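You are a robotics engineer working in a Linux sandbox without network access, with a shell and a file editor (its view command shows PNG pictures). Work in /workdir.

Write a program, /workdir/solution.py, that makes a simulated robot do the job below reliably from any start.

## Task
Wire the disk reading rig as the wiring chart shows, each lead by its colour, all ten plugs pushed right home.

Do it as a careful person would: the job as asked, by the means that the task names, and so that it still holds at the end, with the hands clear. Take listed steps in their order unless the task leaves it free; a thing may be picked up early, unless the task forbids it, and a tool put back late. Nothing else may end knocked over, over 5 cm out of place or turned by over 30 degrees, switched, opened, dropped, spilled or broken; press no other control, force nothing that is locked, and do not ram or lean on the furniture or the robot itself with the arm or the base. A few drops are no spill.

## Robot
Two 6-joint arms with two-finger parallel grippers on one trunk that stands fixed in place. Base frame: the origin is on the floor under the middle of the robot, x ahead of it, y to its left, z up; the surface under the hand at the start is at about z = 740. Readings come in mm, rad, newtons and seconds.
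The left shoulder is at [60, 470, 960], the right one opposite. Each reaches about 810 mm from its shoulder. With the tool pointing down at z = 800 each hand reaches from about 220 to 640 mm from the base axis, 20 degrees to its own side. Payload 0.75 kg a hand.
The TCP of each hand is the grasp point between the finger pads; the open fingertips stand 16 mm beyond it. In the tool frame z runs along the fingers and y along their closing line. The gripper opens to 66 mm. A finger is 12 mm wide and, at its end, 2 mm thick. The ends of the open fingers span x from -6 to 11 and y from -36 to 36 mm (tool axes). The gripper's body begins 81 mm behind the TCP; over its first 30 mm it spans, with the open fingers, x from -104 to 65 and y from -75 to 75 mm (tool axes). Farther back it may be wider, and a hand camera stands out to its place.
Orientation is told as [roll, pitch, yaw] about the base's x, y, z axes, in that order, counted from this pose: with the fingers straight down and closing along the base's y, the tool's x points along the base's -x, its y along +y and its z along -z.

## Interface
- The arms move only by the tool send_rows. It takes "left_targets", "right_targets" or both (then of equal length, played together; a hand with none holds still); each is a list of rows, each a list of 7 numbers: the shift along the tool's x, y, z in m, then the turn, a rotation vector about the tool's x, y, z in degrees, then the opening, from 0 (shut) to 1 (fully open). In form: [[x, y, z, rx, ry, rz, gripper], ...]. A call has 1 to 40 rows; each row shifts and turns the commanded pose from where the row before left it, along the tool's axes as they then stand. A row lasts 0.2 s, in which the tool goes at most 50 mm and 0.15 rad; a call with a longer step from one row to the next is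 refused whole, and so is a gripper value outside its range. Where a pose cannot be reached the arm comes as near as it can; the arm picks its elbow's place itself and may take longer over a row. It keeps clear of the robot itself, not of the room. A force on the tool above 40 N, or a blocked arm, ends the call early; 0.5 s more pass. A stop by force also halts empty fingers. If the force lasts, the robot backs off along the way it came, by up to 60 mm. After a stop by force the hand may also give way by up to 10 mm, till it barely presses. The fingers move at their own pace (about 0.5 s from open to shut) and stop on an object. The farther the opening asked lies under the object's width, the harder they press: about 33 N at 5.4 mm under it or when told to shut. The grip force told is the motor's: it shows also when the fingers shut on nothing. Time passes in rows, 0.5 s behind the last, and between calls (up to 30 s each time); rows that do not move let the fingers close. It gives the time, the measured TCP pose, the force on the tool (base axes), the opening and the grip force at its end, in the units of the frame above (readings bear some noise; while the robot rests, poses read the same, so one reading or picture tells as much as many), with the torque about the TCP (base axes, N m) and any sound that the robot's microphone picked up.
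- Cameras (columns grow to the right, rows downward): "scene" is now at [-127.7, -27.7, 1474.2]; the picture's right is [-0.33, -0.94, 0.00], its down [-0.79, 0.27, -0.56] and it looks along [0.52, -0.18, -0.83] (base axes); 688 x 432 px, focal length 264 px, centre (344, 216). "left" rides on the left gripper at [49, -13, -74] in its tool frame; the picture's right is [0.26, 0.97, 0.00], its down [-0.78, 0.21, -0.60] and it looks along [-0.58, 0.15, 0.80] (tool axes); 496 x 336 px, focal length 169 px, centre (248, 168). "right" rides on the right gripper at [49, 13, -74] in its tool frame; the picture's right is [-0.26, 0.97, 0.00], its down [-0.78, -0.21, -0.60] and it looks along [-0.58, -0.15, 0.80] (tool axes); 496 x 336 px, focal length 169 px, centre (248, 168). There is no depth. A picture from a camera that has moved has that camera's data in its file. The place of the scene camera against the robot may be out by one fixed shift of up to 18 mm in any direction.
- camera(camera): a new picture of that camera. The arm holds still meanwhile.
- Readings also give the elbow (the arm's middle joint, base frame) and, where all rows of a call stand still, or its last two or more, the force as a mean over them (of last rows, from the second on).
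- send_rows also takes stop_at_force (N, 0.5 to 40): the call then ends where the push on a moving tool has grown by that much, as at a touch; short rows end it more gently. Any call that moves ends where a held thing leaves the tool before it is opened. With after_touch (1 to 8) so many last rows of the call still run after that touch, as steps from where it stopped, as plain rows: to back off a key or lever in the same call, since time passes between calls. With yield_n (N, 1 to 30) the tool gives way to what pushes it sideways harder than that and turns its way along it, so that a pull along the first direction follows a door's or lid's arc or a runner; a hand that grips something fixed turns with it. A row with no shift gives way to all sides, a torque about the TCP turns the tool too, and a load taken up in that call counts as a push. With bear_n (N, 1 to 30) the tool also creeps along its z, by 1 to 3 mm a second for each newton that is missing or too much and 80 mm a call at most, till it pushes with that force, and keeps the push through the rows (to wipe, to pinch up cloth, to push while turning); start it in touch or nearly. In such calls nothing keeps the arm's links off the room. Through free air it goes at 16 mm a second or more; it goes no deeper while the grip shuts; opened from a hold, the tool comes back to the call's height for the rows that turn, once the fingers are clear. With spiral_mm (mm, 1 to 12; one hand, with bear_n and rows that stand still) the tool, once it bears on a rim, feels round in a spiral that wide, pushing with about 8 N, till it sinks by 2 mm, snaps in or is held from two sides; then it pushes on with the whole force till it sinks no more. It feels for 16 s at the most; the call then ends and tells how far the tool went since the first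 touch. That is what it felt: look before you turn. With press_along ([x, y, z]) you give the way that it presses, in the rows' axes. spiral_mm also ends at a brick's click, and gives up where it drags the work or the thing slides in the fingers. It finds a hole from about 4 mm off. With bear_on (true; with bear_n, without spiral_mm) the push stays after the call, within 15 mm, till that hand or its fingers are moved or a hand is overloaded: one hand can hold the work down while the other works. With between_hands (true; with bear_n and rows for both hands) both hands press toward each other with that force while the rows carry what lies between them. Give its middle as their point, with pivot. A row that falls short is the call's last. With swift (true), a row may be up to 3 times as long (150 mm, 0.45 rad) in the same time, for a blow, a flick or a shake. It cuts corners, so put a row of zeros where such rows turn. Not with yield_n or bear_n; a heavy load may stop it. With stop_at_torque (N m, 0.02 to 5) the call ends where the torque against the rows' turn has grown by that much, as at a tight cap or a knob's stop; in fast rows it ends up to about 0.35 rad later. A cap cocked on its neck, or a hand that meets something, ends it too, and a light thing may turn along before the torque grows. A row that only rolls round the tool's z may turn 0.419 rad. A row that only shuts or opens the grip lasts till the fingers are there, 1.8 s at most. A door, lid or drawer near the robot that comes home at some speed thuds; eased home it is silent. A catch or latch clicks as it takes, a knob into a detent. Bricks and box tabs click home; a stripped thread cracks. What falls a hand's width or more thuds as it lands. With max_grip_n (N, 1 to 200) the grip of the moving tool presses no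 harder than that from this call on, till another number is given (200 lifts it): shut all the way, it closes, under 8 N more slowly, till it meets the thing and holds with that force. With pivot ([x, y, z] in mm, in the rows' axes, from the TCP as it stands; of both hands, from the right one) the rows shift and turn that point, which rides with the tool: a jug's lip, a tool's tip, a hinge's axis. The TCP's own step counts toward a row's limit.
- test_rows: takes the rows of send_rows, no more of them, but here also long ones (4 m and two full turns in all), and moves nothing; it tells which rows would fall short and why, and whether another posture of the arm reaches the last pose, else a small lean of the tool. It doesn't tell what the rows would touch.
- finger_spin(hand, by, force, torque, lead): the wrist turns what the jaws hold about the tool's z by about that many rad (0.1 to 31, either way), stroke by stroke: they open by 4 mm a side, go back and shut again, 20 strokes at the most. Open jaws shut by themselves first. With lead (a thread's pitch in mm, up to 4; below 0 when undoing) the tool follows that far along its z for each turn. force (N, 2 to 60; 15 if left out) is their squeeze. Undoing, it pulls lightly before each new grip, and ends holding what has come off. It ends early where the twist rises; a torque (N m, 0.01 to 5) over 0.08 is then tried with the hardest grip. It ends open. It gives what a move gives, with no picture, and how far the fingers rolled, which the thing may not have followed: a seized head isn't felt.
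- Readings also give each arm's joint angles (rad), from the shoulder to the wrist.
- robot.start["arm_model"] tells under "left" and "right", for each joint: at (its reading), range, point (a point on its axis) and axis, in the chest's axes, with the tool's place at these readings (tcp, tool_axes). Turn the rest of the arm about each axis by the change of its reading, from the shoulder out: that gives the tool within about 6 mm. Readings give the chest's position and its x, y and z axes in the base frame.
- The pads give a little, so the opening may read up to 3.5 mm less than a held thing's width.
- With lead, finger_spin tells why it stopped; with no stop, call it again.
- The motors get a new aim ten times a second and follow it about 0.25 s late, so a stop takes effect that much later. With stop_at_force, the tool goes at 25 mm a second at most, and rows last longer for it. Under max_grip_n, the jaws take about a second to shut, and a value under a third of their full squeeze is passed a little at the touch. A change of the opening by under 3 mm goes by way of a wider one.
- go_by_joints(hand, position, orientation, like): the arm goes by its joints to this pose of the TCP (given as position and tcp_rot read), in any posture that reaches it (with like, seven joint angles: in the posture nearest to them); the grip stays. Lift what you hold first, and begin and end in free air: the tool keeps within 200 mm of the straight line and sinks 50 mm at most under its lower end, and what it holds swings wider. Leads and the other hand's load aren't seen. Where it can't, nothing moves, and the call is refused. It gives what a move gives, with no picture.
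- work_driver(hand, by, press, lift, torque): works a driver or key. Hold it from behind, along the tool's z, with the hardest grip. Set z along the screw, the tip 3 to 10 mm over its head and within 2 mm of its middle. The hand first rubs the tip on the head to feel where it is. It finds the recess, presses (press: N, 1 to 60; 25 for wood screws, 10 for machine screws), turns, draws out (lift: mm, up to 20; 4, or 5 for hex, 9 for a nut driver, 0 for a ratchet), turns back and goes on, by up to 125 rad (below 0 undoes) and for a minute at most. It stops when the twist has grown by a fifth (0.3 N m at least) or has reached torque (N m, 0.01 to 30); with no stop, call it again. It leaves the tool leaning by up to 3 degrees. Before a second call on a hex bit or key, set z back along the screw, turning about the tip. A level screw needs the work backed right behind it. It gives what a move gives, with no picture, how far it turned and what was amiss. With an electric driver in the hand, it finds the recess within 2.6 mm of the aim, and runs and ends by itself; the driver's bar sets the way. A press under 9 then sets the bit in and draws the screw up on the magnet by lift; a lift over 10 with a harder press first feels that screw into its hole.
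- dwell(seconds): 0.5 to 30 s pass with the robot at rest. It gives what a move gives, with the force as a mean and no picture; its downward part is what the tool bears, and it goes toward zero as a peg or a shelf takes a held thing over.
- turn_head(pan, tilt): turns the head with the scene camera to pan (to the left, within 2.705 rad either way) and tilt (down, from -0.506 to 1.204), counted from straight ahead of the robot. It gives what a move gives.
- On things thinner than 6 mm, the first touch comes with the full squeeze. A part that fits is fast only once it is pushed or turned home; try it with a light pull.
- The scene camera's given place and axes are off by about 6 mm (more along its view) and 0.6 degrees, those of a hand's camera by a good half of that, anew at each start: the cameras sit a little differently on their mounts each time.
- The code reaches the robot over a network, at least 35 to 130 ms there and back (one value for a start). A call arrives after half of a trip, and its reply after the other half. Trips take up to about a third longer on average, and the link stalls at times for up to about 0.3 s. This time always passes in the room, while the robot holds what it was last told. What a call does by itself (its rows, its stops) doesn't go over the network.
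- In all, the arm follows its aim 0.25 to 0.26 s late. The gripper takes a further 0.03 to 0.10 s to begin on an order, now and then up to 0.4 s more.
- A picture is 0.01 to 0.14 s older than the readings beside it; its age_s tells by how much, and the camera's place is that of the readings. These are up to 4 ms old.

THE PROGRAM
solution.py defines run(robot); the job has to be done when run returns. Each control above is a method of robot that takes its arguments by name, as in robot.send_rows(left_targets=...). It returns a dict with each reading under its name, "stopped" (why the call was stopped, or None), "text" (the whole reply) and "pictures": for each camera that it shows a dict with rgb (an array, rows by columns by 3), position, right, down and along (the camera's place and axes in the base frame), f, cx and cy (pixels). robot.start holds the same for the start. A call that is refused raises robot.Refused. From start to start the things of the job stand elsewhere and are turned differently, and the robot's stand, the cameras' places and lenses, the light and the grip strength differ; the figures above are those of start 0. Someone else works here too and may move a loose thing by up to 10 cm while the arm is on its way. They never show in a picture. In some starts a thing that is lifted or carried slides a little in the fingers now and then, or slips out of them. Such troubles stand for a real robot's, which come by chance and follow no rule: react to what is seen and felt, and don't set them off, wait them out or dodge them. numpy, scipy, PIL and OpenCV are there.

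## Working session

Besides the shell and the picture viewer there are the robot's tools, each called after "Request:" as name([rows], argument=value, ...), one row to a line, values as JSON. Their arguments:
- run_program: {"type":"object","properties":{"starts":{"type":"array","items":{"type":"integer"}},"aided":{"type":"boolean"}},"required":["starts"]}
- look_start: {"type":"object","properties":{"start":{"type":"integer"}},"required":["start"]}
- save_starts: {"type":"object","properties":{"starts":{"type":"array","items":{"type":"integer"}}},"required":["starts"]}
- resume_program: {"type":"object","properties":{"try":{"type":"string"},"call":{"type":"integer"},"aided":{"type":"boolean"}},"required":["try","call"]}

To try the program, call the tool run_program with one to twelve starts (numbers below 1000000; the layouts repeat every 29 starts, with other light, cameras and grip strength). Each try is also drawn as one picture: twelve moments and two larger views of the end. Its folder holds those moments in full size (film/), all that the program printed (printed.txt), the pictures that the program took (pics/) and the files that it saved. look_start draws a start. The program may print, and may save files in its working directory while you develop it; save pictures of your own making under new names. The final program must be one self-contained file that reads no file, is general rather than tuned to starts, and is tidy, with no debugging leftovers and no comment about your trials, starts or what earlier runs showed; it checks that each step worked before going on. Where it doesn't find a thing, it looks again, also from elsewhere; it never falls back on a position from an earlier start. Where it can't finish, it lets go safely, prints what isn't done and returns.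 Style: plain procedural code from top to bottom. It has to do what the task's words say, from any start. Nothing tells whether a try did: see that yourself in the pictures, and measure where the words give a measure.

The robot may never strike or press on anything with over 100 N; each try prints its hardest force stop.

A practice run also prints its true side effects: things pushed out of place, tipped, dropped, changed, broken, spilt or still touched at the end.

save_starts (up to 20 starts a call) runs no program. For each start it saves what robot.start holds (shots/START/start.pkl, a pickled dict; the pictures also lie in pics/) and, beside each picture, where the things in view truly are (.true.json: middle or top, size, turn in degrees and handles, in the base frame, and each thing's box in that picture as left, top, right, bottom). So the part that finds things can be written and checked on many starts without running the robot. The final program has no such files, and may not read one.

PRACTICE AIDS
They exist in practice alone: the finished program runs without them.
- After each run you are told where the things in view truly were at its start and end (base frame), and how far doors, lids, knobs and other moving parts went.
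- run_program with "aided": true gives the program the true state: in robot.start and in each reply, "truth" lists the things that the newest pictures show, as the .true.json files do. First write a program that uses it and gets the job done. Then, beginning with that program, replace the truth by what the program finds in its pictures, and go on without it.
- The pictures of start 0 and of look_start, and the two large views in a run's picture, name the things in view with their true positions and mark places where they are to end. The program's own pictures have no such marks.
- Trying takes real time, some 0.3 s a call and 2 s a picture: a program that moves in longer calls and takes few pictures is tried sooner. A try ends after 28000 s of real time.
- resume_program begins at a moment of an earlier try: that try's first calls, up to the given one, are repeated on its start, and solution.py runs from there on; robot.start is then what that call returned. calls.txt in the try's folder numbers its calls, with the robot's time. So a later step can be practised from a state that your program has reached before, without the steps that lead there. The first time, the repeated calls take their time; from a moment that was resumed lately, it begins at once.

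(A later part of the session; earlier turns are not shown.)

```bash
cd /workdir && cat src/h_job.py
```

```text
# ---------------------------------------------------------------- choosing a hand and a hold

WIRING = {  # as the chart shows it; from right to left, so that no finished lead hangs over waiting plugs
    "red": ("screen 12 V", "supply 12 V"),
    "black": ("computer 19 V", "supply 19 V"),
    "grey": ("computer VIDEO", "screen VIDEO"),
    "blue": ("dock DATA", "computer FAST"),
    "yellow": ("switch 2", "computer NET"),
}
LEAD_OF = {socket: colour for colour, sockets in WIRING.items() for socket in sockets}
TILTS = range(15, 49, 3)
CARRY_Z = 62.0
CABLE = 4.0
BODY_MIDDLE = 15.0
AWAY = np.array([-0.26, 0, -0.97])  # in the tool's axes: the way on which the fingers sweep no further room
# Boxes as their lowest and highest corners: the devices, the disk in its dock, the monitor and the table.
OBSTACLES = np.array([[(0, y - w / 2, 0), (d, y + w / 2, h)] for y, w, d, h in (v["box"] for v in DEVICES.values())]
                     + [[(40, 125, 0), (80, 221, 130)], [(45, -236, 0), (60, -118, 159)],
                        [(-900, -900, -900), (900, 900, 0)]])
# The hand in the tool's frame: the bracket, the rail, the camera and the fingers' knuckles.
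HAND_BOXES = [[(-108, -24, -125), (-50, 24, -81)], [(-40, -75, -111), (30, 75, -81)],
              [(42, -26, -95), (66, 26, -70)], [(-28, -44, -60), (20, 44, -40)]]
HAND_POINTS = np.concatenate([np.stack(np.meshgrid(*np.linspace(low, high, 7).T), -1).reshape(-1, 3)
                              for low, high in HAND_BOXES])


def home(socket, out=0.0):
    """The pose of a plug in that socket, or so many mm in front of there."""
    return pose((-out, SOCKETS[socket][0], SOCKET_Z))


def apart(one, other):
    return np.linalg.norm((one - other)[:3, 3])


def hold_of(colour, tilt, back=BODY_MIDDLE):
    """The tool's pose in a plug's frame: the fingertips so far back from its front, just clear of the table."""
    length, _, height, _, _ = PLUGS[colour]
    level = (2 if back < length else 0.8) + 5.2 * np.sin(np.radians(tilt)) - height / 2
    return pose((-back, 0, level), leaning(tilt)) @ pose((0, 0, -16))


def clearance(tool):
    points = apply(tool, HAND_POINTS)[:, None]
    return np.linalg.norm(points - np.clip(points, OBSTACLES[:, 0], OBSTACLES[:, 1]), axis=-1).min()


def plug_points(plugs, but=None):
    """Points all over these (colour, pose) plugs, leaving out the one at the pose but."""
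    points = [np.array([(0.0, 0.0, 999.0)])]
    for colour, plug in plugs:
        length, width, height, _, tip = PLUGS[colour]
        if but is None or apart(plug, but) > 11:
            body = [(x, y * width / 2, z * height / 2) for x in np.linspace(-length, 0, 6) for _, y, z in CORNERS[:4]]
            points.append(apply(plug, body + [(x, 0, 3) for x in (tip, -length - 7, -length - 14)]))
    return np.concatenate(points)


def plugged(sockets):
    return [(LEAD_OF[socket], home(socket)) for socket in sockets]


def finger_room(tool, opening, points):
    """How far the points stay from the wedge that the open fingers fill."""
    x, y, z = apply(inverse(tool), points).T
    up = 16 - z
    return np.max([-up, x - 5.2 - 0.18 * up, -x - 5.2 - 0.37 * up, abs(y) - opening / 2 - 2 - 0.46 * up], axis=0).min()


def crowding(colour, plug, hold, others):
    """A cost for how near the fingers come to other plugs when they take this one."""
    room = finger_room(plug @ hold, PLUGS[colour][1] + 9, plug_points(others, plug))
    return max(0, (9 - room) / 3) ** 2 if room > 2.5 else np.inf


def strain(arm, *tools):
    """A cost for how near these poses bring the arm to its full reach, a straight wrist or an obstacle."""
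    worst = 0.0
    for tool in tools:
        room = clearance(tool)
        joints = joints_for(arm, tool) if room > 5 else None
        if joints is None or joints[2] < 0.25 or joints[4] < 0.1:
            return np.inf
        parts = [(0.7 - joints[2]) / 0.2, (0.45 - joints[4]) / 0.15, (abs(joints[3]) - 1.4) / 0.5, (16 - room) / 5]
        worst = max(worst, np.sum(np.maximum(parts, 0) ** 2))
    return worst


def strain_on_table(arm, plug, hold):
    return strain(arm, plug @ hold, plug @ hold @ pose(70 * AWAY))


def strain_at_socket(arm, socket, hold):
    """The fingers must stay off the face, and the soft arm has to aim well beyond it to push."""
    fingers = apply(home(socket) @ hold, [(-5.2, 0, 16), (-19, 0, -21)])
    if fingers[:, 0].max() > -2.5 or joints_for(arm, home(socket, -14) @ hold) is None:
        return np.inf
    return strain(arm, home(socket) @ hold, home(socket, 35) @ hold)


def cheapest_first(options):
    return sorted([option for option in options if option[0] < np.inf], key=lambda option: option[0])


def ways_in(job, socket):
    """The (cost, arm, hold) with which a plug can be pushed into this socket."""
    holds = {tilt: hold_of(LEAD_OF[socket], tilt) for tilt in TILTS}
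    return cheapest_first((strain_at_socket(arm, socket, hold) + ((tilt - 22) / 15) ** 2 + 0.5 * arm.parked, arm, hold)
                          for arm in job.arms for tilt, hold in holds.items())


def choose_grip(job, colour, pairs, others):
    """The best (arm, hold, plug, socket) for any of the (plug, socket) pairs, or None.

    A lead's first plug should go away from its second one, so that it doesn't come to hang over it.
    """
    options = []
    for plug, socket in pairs:
        gaps = [(SOCKETS[socket][0] - mate[1, 3]) * np.sign(plug[1, 3] - mate[1, 3])
                for mate, _ in pairs if mate is not plug]
        detour = apart(home(socket), plug) / 100 + sum(max(0, 60 - gap) / 8 for gap in gaps)
        for cost, arm, hold in ways_in(job, socket):
            cost += detour + strain_on_table(arm, plug, hold) + crowding(colour, plug, hold, others)
            options.append((cost, arm, hold, plug, socket))
    return next((option[1:] for option in cheapest_first(options)), None)


def free_places(job, colour, plug, others, picture):
    """(cost, pose) of places on the table to which a plug could be shifted."""
    bare = np.maximum(likeness(picture, "wood"), likeness(picture, colour))
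    patch = [(x, y, 0) for x in range(-36, 9, 4) for y in range(-18, 19, 2)]
    near = plug_points(others, plug)[:, :2]
    anchors = [home(socket, 45) for socket in WIRING[colour] if socket in job.filled]
    options = []
    for x in (-70, -90, -110, -135):
        for y in plug[1, 3] + np.arange(-195, 196, 15):
            for heading in np.radians([0, -20, 20, -45, 45]):
                place = pose((x, y, plug[2, 3]), turn((0, 0, heading)))
                if apart(place, plug) < 25 or abs(y) > 330 or any(apart(place, at) > 205 for at in anchors):
                    continue
                pixels = project(picture, apply(inverse(picture["camera"]) @ place, patch))
                seen = in_picture(picture, pixels) & (sample(picture["fingers"], pixels) == 0)
                clutter = np.where(seen, 1 - sample(bare, pixels), 0.15).mean()
                room = np.linalg.norm(plug_points([(colour, place)])[1:, None, :2] - near[1:], axis=-1).min(initial=30)
                step = difference(place, plug)
                cost = 12 * clutter + ((30 - room) / 10) ** 2 + np.linalg.norm(step[:3]) / 50 + abs(step[5])
                options.append((cost + abs(heading), place))
    return cheapest_first(options)


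def choose_move(job, colour, plug, sockets, others, picture, by_cable):
    """The best (arm, hold, place) to shift a plug to where it can be taken to one of the sockets, or None."""
    length = PLUGS[colour][0]
    backs = [length + 19, length + 30] + ([] if by_cable else [BODY_MIDDLE])
    holds = [(back / 15 + ((tilt - 20) / 15) ** 2, hold_of(colour, tilt, back))
             for back in backs for tilt in range(0, 49, 8)]
    there = [(c, p) for c, p in others if p[2, 3] < 20] + plugged(job.filled)
    grips = cheapest_first((cost + crowding(colour, plug, hold, there) + strain_on_table(arm, plug, hold), arm, hold)
                           for arm in job.arms for cost, hold in holds)
    takers = cheapest_first(way for socket in sockets for way in ways_in(job, socket))[:5]
    best = (np.inf, None)
    for cost, place in free_places(job, colour, plug, others, picture) if grips else []:
        if cost + grips[0][0] > best[0] - 1.5:
            break
        cost += min([extra - takers[0][0] + strain_on_table(arm, place, hold) + crowding(colour, place, hold, others)
                     for extra, arm, hold in takers], default=np.inf)
        for extra, arm, hold in grips:
            if cost + extra < best[0]:
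                total = cost + extra + strain_on_table(arm, place, hold)
                best = min(best, (total, (arm, hold, place)), key=lambda option: option[0])
    return best[1]


# ---------------------------------------------------------------- looking for plugs

def view_from(arm, x, y):
    """A picture of the table around (x, y) from above, from as near as this arm gets."""
    rise(arm, 90)
    arm.opening = FULL_OPENING
    for aside in range(0, 400, 40):
        for tilt in (16, 8, 26, 0):
            tool = pose((min(x - 40, -105), y + aside * SIDE[arm.name], 140), leaning(tilt))
            if strain(arm, tool) < 2:
                travel(arm, tool, 220)
                return look(arm)
    return look(arm)


def view(job, x, y):
    """A picture around (x, y) by the hand on that side, or by the one at work if it is near enough."""
    side = apply(job.arms[0].rig, (x, y, 0))[1]
    for arm in sorted(job.arms, key=lambda a: 160 * a.parked - side * SIDE[a.name]):
        if call_in(job.arms, arm):
            return view_from(arm, x, y)
    raise GiveUp("neither hand's camera finds the devices")


def survey(job, colour, count):
    """That many loose plugs of a lead from left to right, and the picture that shows the best of them.

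    It looks first where the lead was last seen, then all along the table.
    """
    hint = job.hints[colour]
    places = [hint] + sorted([(x, y) for x in (-70, -200) for y in range(-330, 331, 110)],
                             key=lambda place: np.hypot(*np.subtract(place, hint)))
    found, visited = [], []
    while places and len(visited) < 18:
        if sum(quality > (0.46 if len(visited) < 3 else 0.3) for quality, _, _ in found) >= count:
            break
        x, y = places.pop(0)
        if all(np.hypot(x - a, y - b) > 30 for a, b in visited):
            visited.append((x, y))
            picture = view(job, x, y)
            for plug, quality in lying_plugs(picture, colour)[:3][::-1]:
                middle = plug @ pose((-BODY_MIDDLE, 0, 0))
                same = [apart(middle, other @ pose((-BODY_MIDDLE, 0, 0))) < 12 for _, other, _ in found]
                if all(quality > old[0] for old, twin in zip(found, same) if twin):
                    found = [old for old, twin in zip(found, same) if not twin] + [(quality, plug, picture)]
                    places = [middle[:2, 3]] * int(quality <= 0.46) + places
    found = sorted(found, key=lambda entry: -entry[0])[:count]
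    return sorted([plug for _, plug, _ in found], key=lambda plug: -plug[1, 3]), found[0][2] if found else None


def plugs_around(job, picture):
    """The (colour, pose) of the plugs in the sockets and of the loose ones in this picture."""
    others = plugged(job.filled)
    for colour, sockets in WIRING.items():
        loose = len(set(sockets) - job.filled)
        seen = [plug for plug, quality in lying_plugs(picture, colour)[:loose] if quality > 0.3] if loose else []
        others += [(colour, plug) for plug in seen]
        if seen:
            job.hints[colour] = np.mean(seen, axis=0)[:2, 3]
    return others


def in_socket(picture, socket):
    """The pose of the right plug as the picture shows it in this socket, or None."""
    for out in (0, 5, 10):
        plug, in_view, fitting = fit_plug(picture, LEAD_OF[socket], home(socket, out), within(3, 0.7, 0.5, 1, 1.5, 2))
        if in_view * fitting > 0.55:
            return plug
    return None


# ---------------------------------------------------------------- taking and shifting a plug

def tip_error(arm, goal):
    return abs(apply(goal, (0, 0, 16)) - apply(true_pose(arm), (0, 0, 16)))


def reach(arm, goal, speed):
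    """Move the tool to the goal. False if something keeps it from there."""
    for _ in range(2):
        if travel(arm, goal, speed) and tip_error(arm, goal).max() < 8:
            return True
        if np.linalg.norm(arm.force) > 15 or arm.width < 1:
            break
    return False


def settle(arm, goal, slack, tries=4):
    """Bring the fingertips to where the goal pose has them, within the slack (mm along the rig's axes)."""
    for _ in range(tries):
        if np.all(tip_error(arm, goal) < slack):
            return True
        travel(arm, goal, 50)
    return np.all(tip_error(arm, goal) < 2 * np.array(slack))


def holds(arm, thickness):
    return -2.5 < arm.width - thickness < 0.8


def let_go(arm, colour):
    if arm.opening == 0:
        set_opening(arm, max(arm.width, PLUGS[colour][1]) + 12)
    rise(arm, true_pose(arm)[2, 3] + 45)


def grip(arm, colour, plug, hold, opening):
    """Come down over a plug, looking on the way, and shut the fingers. Gives its pose in the tool's frame."""
    length, width = PLUGS[colour][:2]
    arm.opening = opening + 8
    if not reach(arm, plug @ hold @ pose(70 * AWAY), 200):
        return None
    for above in (25, 2):
        if not reach(arm, plug @ hold @ pose(above * AWAY), 80):
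            return None
        plug, in_view, fitting = fit_plug(look(arm), colour, plug, within(4, 4, 0.3, 1, 1, 8), (7, 4, 2.5, 2))
        if in_view * fitting < 0.35:
            return None
        arm.opening = opening
    if not settle(arm, plug @ hold, (2.5, 2.0, 1.0)):
        return None
    lying = inverse(true_pose(arm)) @ plug
    set_opening(arm, 0)
    if not holds(arm, width if apply(hold, (0, 0, 16))[0] > -length else CABLE):
        return None
    pitch = turn_vector(hold[:3, :3] @ lying[:3, :3])[1]
    return pose(lying[:3, 3] * [1, 0, 1], hold[:3, :3].T @ turn((0, pitch, 0)))


def carry(job, arm, held, place, height=CARRY_Z):
    """Take the held plug over a place at that height, first drawing it out from under other plugs."""
    plug = true_pose(arm) @ held
    stops = []
    if plug[0, 3] > -60 and any(abs(SOCKETS[socket][0] - plug[1, 3]) < 45 for socket in job.filled):
        plug = pose((-65 - plug[0, 3], 0, 4)) @ plug
        stops.append(plug)
    up = (plug @ inverse(held))[:3, :3] @ AWAY
    stops += [pose(up * (height - plug[2, 3]) / up[2]) @ plug, pose((0, 0, height - place[2, 3])) @ place]
    return all(reach(arm, stop @ inverse(held), 100) for stop in stops)


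def set_down(job, arm, held, place):
    """A plug that hangs by its cable is drawn along the table."""
    height = CARRY_Z if arm.width > 2 * CABLE else place[2, 3] + 6
    return carry(job, arm, held, place, height) and reach(arm, pose((0, 0, 0.5)) @ place @ inverse(held), 60)


def opening_for(colour, plug, hold, others):
    narrow = PLUGS[colour][1] + 9
    return narrow + np.clip(2 * (finger_room(plug @ hold, narrow, plug_points(others, plug)) - 5), 0, 5)


def shift_plug(job, colour, plug, sockets, others, picture, by_cable=False):
    """Lay a plug down where a hand can take it to its socket. False if there is no way to try that."""
    move = choose_move(job, colour, plug, sockets, others, picture, by_cable)
    if move is None or not call_in(job.arms, move[0]):
        return False
    arm, hold, place = move
    held = grip(arm, colour, plug, hold, opening_for(colour, plug, hold, others))
    if held is not None:
        set_down(job, arm, held, place)
        job.hints[colour] = (true_pose(arm) @ held)[:2, 3]
    let_go(arm, colour)
    return True


# ---------------------------------------------------------------- plugging in

def check_hold(arm, colour, held):
    """Look whether the plug has slid in the fingers. Gives its pose in the tool's frame, or None."""
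    picture = look(arm)
    plug, _, fitting = fit_plug(picture, colour, picture["tool"] @ held, within(2, 0.3, 0.8, 1, 1, 0.7))
    fits = [(fitting + 0.08, plug)]
    for slide, pitch in ((0, 0), (0, 0.2), (0, -0.2), (6, 0), (-6, 0)):
        guess = picture["tool"] @ nudge(np.array([0, 0, 12, 0, pitch, 0])) @ pose((0, 0, -12)) @ held
        plug, _, fitting = fit_plug(picture, colour, guess @ pose((slide, 0, 0)), within(3, 0.3, 2, 1, 6, 0.7))
        fits.append((fitting, plug))
    fitting, plug = max(fits, key=lambda fit: fit[0])
    return inverse(picture["tool"]) @ plug if holds(arm, PLUGS[colour][1]) and fitting > 0.4 else None


def push(arm, held, socket, **options):
    """Press the held plug along its tip. Gives how far it then stands out of the socket."""
    if send(arm, [arm.aim] * 2, press_along=held[:3, 0].tolist(), **options):
        arm.aim = pose(arm.rig[:3, 0] * 6) @ arm.read
    return -(inverse(home(socket)) @ true_pose(arm) @ held)[0, 3]


def plug_in(arm, held, socket):
    """From in front of its socket, push the held plug in till it snaps home."""
    colour = LEAD_OF[socket]
    width, tip = PLUGS[colour][1], PLUGS[colour][4]
    for level in (-0.6, 1.4, -2.4):
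        for gap in (22, 10, 5, 1.5):
            goal = pose((0, 0, level)) @ home(socket, tip + gap) @ inverse(held)
            if not reach(arm, goal, 50):
                return False
            if gap == 10:
                held = check_hold(arm, colour, held)
                if held is None or strain_at_socket(arm, socket, inverse(held)) == np.inf:
                    return False
        settle(arm, goal, (3, 1.4, 1.4), 2)
        arm.heard = ""
        out = push(arm, held, socket, bear_n=18, spiral_mm=4)
        if holds(arm, width) and "snap" not in arm.heard and out < tip - 4:
            push(arm, held, socket, bear_n=26, spiral_mm=2)
        if "snap" in arm.heard or not holds(arm, width):
            break
    return "snap" in arm.heard


def note_socket(job, socket, plug):
    """Record what a picture shows in a socket. A plug that seems to stand out is pressed once more."""
    job.filled.discard(socket)
    job.home.discard(socket)
    if plug is not None:
        job.filled.add(socket)
        if -plug[0, 3] < (1.5 if socket in job.pressed else 0.6):
            job.home.add(socket)


def inspect(job, socket):
    """Look into a socket, from the sides too if no plug shows. Gives the plug's pose or None."""
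    for aside in (0, 50, -50):
        plug = in_socket(view(job, -60, SOCKETS[socket][0] + aside), socket)
        if plug is not None:
            break
    note_socket(job, socket, plug)
    return plug


def press_home(job, socket):
    """Take hold of a plug that is in its socket but not home, and push it on."""
    colour = LEAD_OF[socket]
    plug, ways = inspect(job, socket), ways_in(job, socket)
    if plug is None or not ways or not call_in(job.arms, ways[0][1]):
        return
    _, arm, hold = ways[0]
    held = grip(arm, colour, plug, hold, PLUGS[colour][1] + 12)
    if held is not None:
        arm.heard = ""
        if push(arm, held, socket, bear_n=22, spiral_mm=1.5) > 1 and "snap" not in arm.heard:
            plug_in(arm, held, socket)
        job.pressed.add(socket)
    let_go(arm, colour)
    inspect(job, socket)


def make_room(job, arm, plug, socket):
    """Check that a socket is empty, and shift a plug that it would shut in. True if nothing had to change."""
    picture = view_from(arm, -60, SOCKETS[socket][0])
    note_socket(job, socket, in_socket(picture, socket))
    if socket in job.filled:
        return False
    others = plugs_around(job, picture)
    for colour, other in others:
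        shut_in = crowding(colour, other, hold_of(colour, 24), plugged([socket])) > 2
        if shut_in and other[2, 3] < 20 and apart(other, plug) > 11 and job.shifts.count(socket) < 2:
            job.shifts.append(socket)
            if shift_plug(job, colour, other, set(WIRING[colour]) - job.filled, others + plugged([socket]), picture):
                return False
    return True


def take_to_socket(job, arm, hold, plug, socket, opening):
    """Pick a plug up and plug it in, or else lay it back. True if it ends in the socket."""
    colour = LEAD_OF[socket]
    held = grip(arm, colour, plug, hold, opening)
    if held is None:
        let_go(arm, colour)
        return False
    snapped = carry(job, arm, held, home(socket, PLUGS[colour][4] + 26)) and plug_in(arm, held, socket)
    if not snapped and holds(arm, PLUGS[colour][1]):
        reach(arm, pose((-25, 0, 0)) @ true_pose(arm), 50)
        set_down(job, arm, held, pose((min(0, -80 - plug[0, 3]), 0, 0)) @ plug)
    let_go(arm, colour)
    job.pressed.discard(socket)
    note_socket(job, socket, in_socket(look(arm), socket))
    if snapped and socket not in job.home:
        inspect(job, socket)
    if not snapped:
        job.home.discard(socket)
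    return socket in job.filled


def wire_lead(job, colour):
    """Plug in what is loose of one lead. After a miss it grips higher and narrower, then shifts the plug."""
    misses = 0
    for _ in range(10):
        for socket in job.filled.intersection(WIRING[colour]) - job.home:
            press_home(job, socket)
        sockets = [socket for socket in WIRING[colour] if socket not in job.filled]
        plugs, picture = survey(job, colour, len(sockets))
        if not plugs:
            return
        others = plugs_around(job, picture)
        pairs = list(zip(plugs, sockets)) if len(plugs) == 2 else [(plugs[0], socket) for socket in sockets]
        choice = choose_grip(job, colour, pairs, others)
        if choice is None or misses % 3 == 2:
            if any(shift_plug(job, colour, plug, [socket], others, picture, misses % 3 == 2) for plug, socket in pairs):
                misses += misses % 3 == 2
                continue
        if choice is None:
            return
        arm, hold, plug, socket = choice
        if call_in(job.arms, arm) and make_room(job, arm, plug, socket):
            opening = opening_for(colour, plug, hold, others)
            if misses % 3 == 1:
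                hold, opening = pose((0, 0, 2.5)) @ hold, PLUGS[colour][1] + 9
            misses = 0 if take_to_socket(job, arm, hold, plug, socket, opening) else misses + 1


def run(robot):
    job = SimpleNamespace(
        arms=[new_arm(robot, name) for name in HANDS], filled=set(), home=set(), pressed=set(), shifts=[],
        hints={colour: (-100, np.mean([SOCKETS[s][0] for s in sockets])) for colour, sockets in WIRING.items()})
    try:
        get_ready(robot, job.arms)
        for _ in range(4):
            for colour in WIRING:
                wire_lead(job, colour)
            for socket in sorted(LEAD_OF, key=lambda name: -SOCKETS[name][0]):
                inspect(job, socket)
            if len(job.home) == len(LEAD_OF):
                break
    except (GiveUp, robot.Refused) as trouble:
        print("Cannot go on:", trouble)
    for arm in job.arms:
        if arm.opening == 0:
            set_opening(arm, 35)
        withdraw(arm)
    missing = [f"{colour} plug in {socket}" for socket, colour in LEAD_OF.items() if socket not in job.home]
    print("Not done: " + ", ".join(missing) if missing else "All ten plugs are home.")
```

```bash
cd /workdir && cat src/c_rig.py | head -80; cat lib/trace.py mk.sh tr.sh seg.sh t2.py lib/dev.py; ls runs* 2>/dev/null | head -30; ls
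```

```text
# ---------------------------------------------------------------- the row of devices
# The rig's frame: the origin is on the table under the middle of the computer's face, x runs into
# the sockets, y to the left and z up. A hand's camera finds its own pose from the faces' lettering.

SOCKET_Z, LABEL_Z = 40.0, 56.3
HOLES = {"network": (12.9, 9.2), "data": (13.2, 5.7), "video": (15.2, 5.7), "power": (6.5, 6.5)}
# box: middle y, width, depth, height. title: words, z, type size. sockets: label, y, type size, kind.
DEVICES = {
    "switch": dict(box=(287, 96, 75, 66), top=(60, 90, 140), face=35, ink=125, title=("NETWORK SWITCH", 12.0, 8.35),
                   sockets=[("1", 315, 14, "network"), ("2", 283, 14, "network"), ("3", 253, 14, "network")]),
    "dock": dict(box=(173, 96, 40, 66), top=(130, 140, 148), face=56, ink=135, title=("DISK DOCK", 12.0, 14.0),
                 sockets=[("CHARGE", 197, 6.8, "data"), ("DATA", 159, 11.1, "data")]),
    "computer": dict(box=(0, 214, 100, 68), top=(75, 78, 82), face=34, ink=145, title=("MINI COMPUTER", 12.35, 15.0),
                     sockets=[("NET", 85, 14.1, "network"), ("FAST", 47, 11.5, "data"), ("SLOW", 9, 9.7, "data"),
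                              ("VIDEO", -36, 9.4, "video"), ("19 V", -82, 13.8, "power")]),
    "screen": dict(box=(-177, 104, 55, 66), top=(225, 225, 215), face=118, ink=20, title=("TEST SCREEN", 12.1, 12.2),
                   sockets=[("VIDEO", -153, 9.4, "video"), ("12 V", -203, 13.8, "power")]),
    "supply": dict(box=(-297, 104, 130, 72), top=(70, 125, 85), face=47, ink=143, title=("BENCH SUPPLY", 13.25, 11.0),
                   sockets=[("19 V", -263, 13.8, "power"), ("12 V", -297, 13.8, "power"),
                            ("5 V", -331, 13.8, "power")]),
}
SOCKETS = {f"{name} {label}": (y, kind) for name, device in DEVICES.items() for label, y, _, kind in device["sockets"]}
LETTERS = {  # advance and pen strokes (x y x y ...) in hundredths of the type size
    "A": (72.2, "10 6 36 63 62 6, 20 23 52 23"),
    "B": (72.2, "42 35 57 30 61 20 57 10 44 6 14 6 14 63 44 63 54 60 57 52 54 41 42 35 14 35"),
    "C": (72.2, "62 52 53 62 39 64 22 60 12 46 11 34 13 20 23 8 39 5 54 8 63 19"),
    "D": (72.2, "14 6 14 63 36 63 52 58 60 46 62 35 59 20 51 9 37 6 14 6"),
    "E": (66.7, "56 63 14 63 14 6 57 6, 14 35 52 35"),
    "F": (61.1, "52 63 14 63 14 6, 14 31 50 31"),
    "G": (77.8, "63 53 54 62 40 64 22 60 12 46 11 34 13 20 23 8 40 5 55 8 65 14 65 31 45 31"),
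    "H": (72.2, "14 6 14 63, 58 6 58 63, 14 35 58 35"),
    "I": (27.8, "14 6 14 63"),
    "K": (72.2, "14 6 14 63, 56 63 16 27, 35 38 59 6"),
    "L": (61.1, "14 63 14 6 53 6"),
    "M": (83.3, "13 6 13 63 19 63 42 8 64 63 70 63 70 6"),
    "N": (72.2, "13 6 13 63 17 63 55 6 59 6 59 63"),
    "O": (77.8, "39 64 22 60 12 46 11 34 13 20 23 8 39 5 55 8 65 20 67 34 66 46 56 60 39 64"),
    "P": (66.7, "14 6 14 63 40 63 52 59 56 47 52 35 40 30 14 30"),
    "R": (72.2, "14 6 14 63 44 63 56 59 60 48 56 37 44 32 14 32, 43 30 59 6"),
    "S": (66.7, "53 55 46 63 33 64 18 62 12 51 18 41 33 36 50 31 56 20 50 8 33 5 17 7 10 15"),
    "T": (61.1, "7 63 54 63, 30.5 63 30.5 6"),
    "U": (72.2, "13 63 13 24 19 9 35 5 52 9 59 24 59 63"),
    "V": (66.7, "9 63 33 6 58 63"),
    "W": (94.4, "8 63 26 6 47 62 68 6 86 63"),
    "Y": (66.7, "11 63 33 32 56 63, 33 32 33 6"),
    "1": (55.6, "11 54 30 63 30 5, 11 5 47 5"),
    "2": (55.6, "11 54 17 62 28 64 40 61 44 50 38 38 18 21 10 6 46 6"),
    "3": (55.6, "11 55 17 62 28 64 40 61 43 51 38 39 25 35 40 31 45 19 40 8 28 4 15 7 10 15"),
    "5": (55.6, "45 63 15 63 12 36 22 39 31 40 42 35 46 23 41 9 28 4 16 7 11 14"),
    "9": (55.6, "45 45 38 31 26 29 14 33 10 46 15 60 27 64 40 59 45 45 45 30 40 10 27 4 17 6 12 13"),
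    " ": (27.8, ""),
}
KERNING = {"AT": 7.4, "TA": 7.4, "FA": 5.5, "LY": 9.2}


def text_strokes(text):
    """The pen strokes of a line of bold sans type of size 1, about its middle."""
    strokes, at = [], 0.0
    for k, letter in enumerate(text):
        advance, pen = LETTERS[letter]
        strokes += [np.array(s.split(), float).reshape(-1, 2) + [at, 0] for s in pen.split(",") if s]
        at += advance - KERNING.get(text[k:k + 2], 0)
    return [(s - [at / 2, 34.5]) / 100 for s in strokes]


def face_pixels(places, scale):
    """Where (y, z) lies in a head-on drawing of the faces with that many pixels to the mm."""
    return ([400, 110] - np.asarray(places, float)) * scale - 0.5


def draw_faces():
    """The faces seen head on at 2 pixels to the mm, and the (y, z, width) of their marks."""
    fine = 12
    image = np.full((150 * fine, 810 * fine), 50, np.uint8)
    marks = []

    def spots(places):
        return np.round(face_pixels(places, fine)).astype(np.int32)

    square = np.array([(-0.5, -0.5), (-0.5, 0.5), (0.5, 0.5), (0.5, -0.5)])


# ---- development tracing (appended to experiments only)
import pickle as _pk, time as _time, re as _re
np.set_printoptions(suppress=True,precision=1,linewidth=250)
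LOG=[];_OUT=open('trace.txt','w');_N=[0];_T=[0.];_D=[0]
def six(T): return np.r_[T[:3,3],np.degrees(turn_vector(T))]
def deg(v): return np.r_[v[:3],np.degrees(v[3:])]
def _s(x):
    if isinstance(x,np.ndarray): return _re.sub(' +',' ',str(six(x) if x.shape==(4,4) else x))
    if isinstance(x,SimpleNamespace): return x.name[0].upper()
    if isinstance(x,dict): return 'pic%s'%x.get('call')
    if isinstance(x,(list,tuple)): return '' if x and isinstance(x[-1],SimpleNamespace) else '('+', '.join(map(_s,x))+')'
    if isinstance(x,(float,np.floating)): return '%.2f'%x
    return str(x)
def note(*a): print('[%d %.0fs]'%(_N[0],_T[0]),*map(_s,a),file=_OUT,flush=True)
class _Proxy:
    def __init__(s,r): s.r=r;s.start=r.start;s.Refused=r.Refused;s.truth=r.start.get('truth')
    def __getattr__(s,n):
        def call(**k):
            r=getattr(s.r,n)(**k);_N[0]+=1;_T[0]=r.get('time_s',_T[0])
            if n=='camera':
                s.truth=r.get('truth');r['pictures'][k['camera']]['call']=_N[0]
                p=dict(r['pictures'][k['camera']]);p['png']=cv2.imencode('.png',p.pop('rgb'))[1].tobytes();p['truth']=s.truth;LOG.append(('pic',_N[0],k['camera'],p))
            else:
                LOG.append((n,_N[0],k,{a:b for a,b in r.items() if a not in('pictures','truth')}))
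                ex=[l.replace('; the commanded pose is now the measured one','').replace('it sank and bears again, or is held from two sides','sank') for l in r['text'].split('\n') if not l.startswith(('time_s','left_','right_','chest','head pan','left joints allow','right joints allow','stops so far'))]
                if ex: note('  REPLY',' | '.join(ex))
            return r
        return call
_look=look
def look(arm,*a,**k):
    before=true_pose(arm);p=_look(arm,*a,**k)
    LOG.append(('look',_N[0],arm.name,dict(camera=p['camera'],located=p['located'],mount=arm.mount,width=arm.width,read=arm.read,joints=arm.joints,before=before,rig=arm.rig,aim=arm.aim)))
    note('  look' if p['located'] else '  UNLOCATED',arm,true_pose(arm)@pose(axes=DOWN),'jump',deg(difference(true_pose(arm),before)))
    return p
_send=send
def send(arm,aims,**k):
    r=_send(arm,aims,**k);LOG.append(('send',_N[0],arm.name,dict(aim=arm.aim,read=arm.read,joints=arm.joints,aimed=solve_joints(arm,arm.aim,arm.joints),force=arm.force,width=arm.width,true=None if arm.rig is None else true_pose(arm))))
    if np.linalg.norm(arm.force)>14 and not k: note('  FORCE',arm,arm.force)
    return r
def _wrap(name,show):
    if name not in globals(): return
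    f=globals()[name]
    def g(*a,**k):
        n=_N[0];pre=true_pose(a[0]) if getattr(a[0],'rig',None) is not None else None
        r=f(*a,**k);t=show(r,pre,*a,**k)
        if t is not None: note(name,*t)
        clean=lambda x:getattr(x,'name',None) or set(x.filled) if isinstance(x,SimpleNamespace) else x.get('call') if isinstance(x,dict) else [clean(y) for y in x] if isinstance(x,(list,tuple)) else None if isinstance(x,_Proxy) else x
        LOG.append(('f:'+name,_N[0],n,(clean(a),clean(r))))
        return r
    globals()[name]=g
_wrap('fit_mount',lambda r,p,*a:r)
_wrap('find_rig',lambda r,p,*a:r)
_xy=lambda T:six(T)[[0,1,5]]
_h=lambda h:'tilt %d back %d'%(round(np.degrees(np.arctan2(h[0,2],-h[2,2]))),round(-apply(h,(0,0,16))[0]))
_wrap('lying_plugs',lambda r,p,pic,c,*a:(pic,c,[(_xy(T),q) for T,q in r]) if r else None)
_wrap('survey',lambda r,p,j,c,n:(c,n,[_xy(T) for T in r[0]],r[1],'' if len(r[0])==n else 'FAILED') if n else None)
_wrap('choose_grip',lambda r,p,j,c,*a:(c,'NONE') if r is None else (c,r[0],_h(r[1]),_xy(r[2]),r[3]))
_wrap('choose_move',lambda r,p,j,c,plug,*a:(c,'MOVE',_xy(plug),'NONE') if r is None else (c,'MOVE',_xy(plug),r[0],_h(r[1]),_xy(r[2])))
_wrap('travel',lambda r,p,arm,goal,*a:None if r else ('FAILED',arm,goal@pose(axes=DOWN),joints_for(arm,goal)))
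_wrap('reach',lambda r,p,arm,goal,*a:None if r else ('FAILED',arm,goal@pose(axes=DOWN),tip_error(arm,goal),arm.force,arm.width))
_wrap('settle',lambda r,p,arm,goal,*a:('' if r else 'FAILED',apply(p,(0,0,16))-apply(goal,(0,0,16)),'->',apply(true_pose(arm),(0,0,16))-apply(goal,(0,0,16))))
_wrap('grip',lambda r,p,arm,c,plug,hold,*a:(c,'FAILED' if r is None else hold@r,'width',arm.width,_F[0],'q',arm.joints[2:5]))
_wrap('check_hold',lambda r,p,arm,c,held:('FAILED' if r is None else inverse(held)@r,'SLID' if r is not None and apart(r,held)>3 else '',np.array([f[1] for f in _F[5::-1]])*10))
_wrap('push',lambda r,p,arm,held,s,**k:(s,'from',(inverse(home(s))@p@held@pose((PLUGS[LEAD_OF[s]][4],0,0)))[:3,3],'to',(inverse(home(s))@true_pose(arm)@held)[:3,3],arm.force,arm.width,'' if 'snap' in arm.heard else 'NOSNAP'))
_wrap('plug_in',lambda r,p,arm,held,s,*a:(s,'OK' if r else 'FAILED'))
_wrap('in_socket',lambda r,p,pic,s:(s,'empty' if r is None else inverse(home(s))@r,_F[0]))
_wrap('set_down',lambda r,p,*a:(r,))
_wrap('press_home',lambda r,p,j,s:('REPRESS',s,s in j.home))
_F=[None];_fp=fit_plug
def fit_plug(*a,**k):
    r=_fp(*a,**k);_F.insert(0,r[1:]);return r
_run=run
def run(robot):
    t=_time.time()
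    try: _run(_Proxy(robot))
    finally:
        note('real',round(_time.time()-t),'cpu',round(_time.process_time()))
        _pk.dump((robot.start,LOG),open('log.pkl','wb'))
#!/bin/sh
cd /workdir; cat src/*.py $1 lib/trace.py > solution.py; python3 -c "import solution"
#!/bin/bash
# notable lines of traces
for r in "$@"; do echo "== $r"; grep -E 'FAILED|NONE|MOVE|SLID|NOSNAP|REPRESS|pop|thud|left the|out of reach|limit|real ' runs/$r/trace.txt | cut -c1-${W:-150} | awk '{k=$0; sub(/^[^]]*\]/,"",k); if(k!=p)print; p=k}' | head -${N:-25}; done
#!/bin/bash
awk -v a=$2 -v b=$3 '{n=substr($1,2)+0; if(n>=a&&n<=b)print}' runs/$1/trace.txt | grep -vE "${4:-  look|lying_plugs}" | cut -c1-${W:-170}
exec(open('lib/dev.py').read())
np.set_printoptions(precision=0)
LAY=pickle.load(open('lay.pkl','rb'))
_h=lambda h:'%d/%d'%(round(np.degrees(np.arctan2(h[0,2],-h[2,2]))),round(-apply(h,(0,0,16))[0]))
pic=load('009_start1')[2][16];pic['fingers'][:]=1
for s in map(int,sys.argv[1:]):
    st=pickle.load(open('shots/%d/start.pkl'%s,'rb'));rb=SimpleNamespace(start=st)
    job=SimpleNamespace(arms=[new_arm(rb,n) for n in HANDS],filled=set())
    for a in job.arms: a.rig=pose((-8,0,0))@LAY[s][0]
    loose=[(c,pose((8,0,0))@T) for c,T in LAY[s][1]];o=[];t0=time.time()
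    for c in WIRING:
        for k in range(5):
            so=[x for x in WIRING[c] if x not in job.filled]
            if not so: break
            pl=sorted([T for cc,T in loose if cc==c],key=lambda T:-T[1,3]);oth=loose+plugged(job.filled)
            r=choose_grip(job,c,list(zip(pl,so)),oth)
            if r is None:
                t=time.time();m=choose_move(job,c,pl[0],so[:1],oth,pic,False)
                o.append('MOVE(%s %s>%s %.0fs)'%(c,six(pl[0])[[0,1,5]],m and (m[0].name[0],_h(m[1]),str(six(m[2])[[0,1,5]])),time.time()-t))
                if m is None: break
                loose=[(cc,m[2] if T is pl[0] else T) for cc,T in loose]
            else:
                a,h,T0,so=r
                o.append('%s%s:%.0f+%.0f'%(a.name[0].upper(),_h(h)[:2],strain_on_table(a,T0,h),strain_at_socket(a,so,h)))
                job.filled.add(so);loose=[(cc,T) for cc,T in loose if T is not T0]
                for cc,T in loose:
                    if crowding(cc,T,hold_of(cc,24),plugged([so]))>2: o.append('SHUT(%s)'%cc)
    print(s,' '.join(o),'%.0fs'%(time.time()-t0),flush=True)
import glob,sys,pickle,json,time
sys.path.insert(0,'/workdir/lib')
for _f in sorted(glob.glob('/workdir/src/*.py')): exec(compile(open(_f).read(),_f,'exec'))
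from mont import mont
from plot import plot
np.set_printoptions(suppress=True,precision=2,linewidth=170)
def rd(r,h): return pose(r[h+'_position'],Rotation.from_euler('xyz',r[h+'_tcp_rot']).as_matrix()@np.diag([-1.,1,-1]))
def six(T): return np.r_[T[:3,3],np.degrees(turn_vector(T))]
def load(run):
    st,L=pickle.load(open('/workdir/runs/%s/log.pkl'%run,'rb'))
    P={}
    for k,n,h,p in L:
        if k=='pic': p=dict(p);p['rgb']=cv2.imdecode(np.frombuffer(p['png'],np.uint8),1);p['hand']=h;p['n']=n;P[n]=p
        if k=='look': P[n].update(p);P[n]['tool']=p['camera']@inverse(p['mount']);P[n]['fingers']=finger_mask(P[n],p['mount'],p['width'],2)
    return st,L,P
def up(im): return np.ascontiguousarray(im[::-1,::-1,::-1])
def crop(p,T,c,size=80,k=3,img=None,extra=()):
    u=np.round(project(p,apply(inverse(p['camera'])@T,(-16,0,0))))
    im=cv2.resize(cv2.getRectSubPix(p['rgb'] if img is None else img,(size+1,size+1),tuple(map(float,u))),None,fx=k,fy=k,interpolation=cv2.INTER_CUBIC)
    for TT,col in [(T,(255,0,255))]+[(e,(0,255,0)) for e in extra]:
        o=outline_points(p,TT,plug_parts(c))[0][::2];o=o[~behind_fingers(p,apply(TT,o))]
        for q in project(p,apply(inverse(p['camera'])@TT,np.r_[o,[(PLUGS[c][4],0,0)]])): cv2.circle(im,tuple(map(int,(q-u+size/2+.5)*k)),int(k>3),col,-1)
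    return up(im)
002_start0
003_start13
004_start4
004_start7
005_start7
006_start1
006_start14
006_start16
006_start2
006_start5
006_start8
007_start1
008_start1
008_start5
008_start8
009_start1
009_start5
009_start8
010_start1
010_start18
010_start9
ba.py
ba13.pkl
cams13.pkl
dims.py
e.py
jp.py
lay.pkl
lib
mk.sh
mount13.pkl
o1.txt
o2.txt
pics
runs
seg.sh
shots
solution.py
src
start0
t.py
t2.py
t3.py
th.py
tp.py
tr.sh
trace.txt
v
v13.pkl
```

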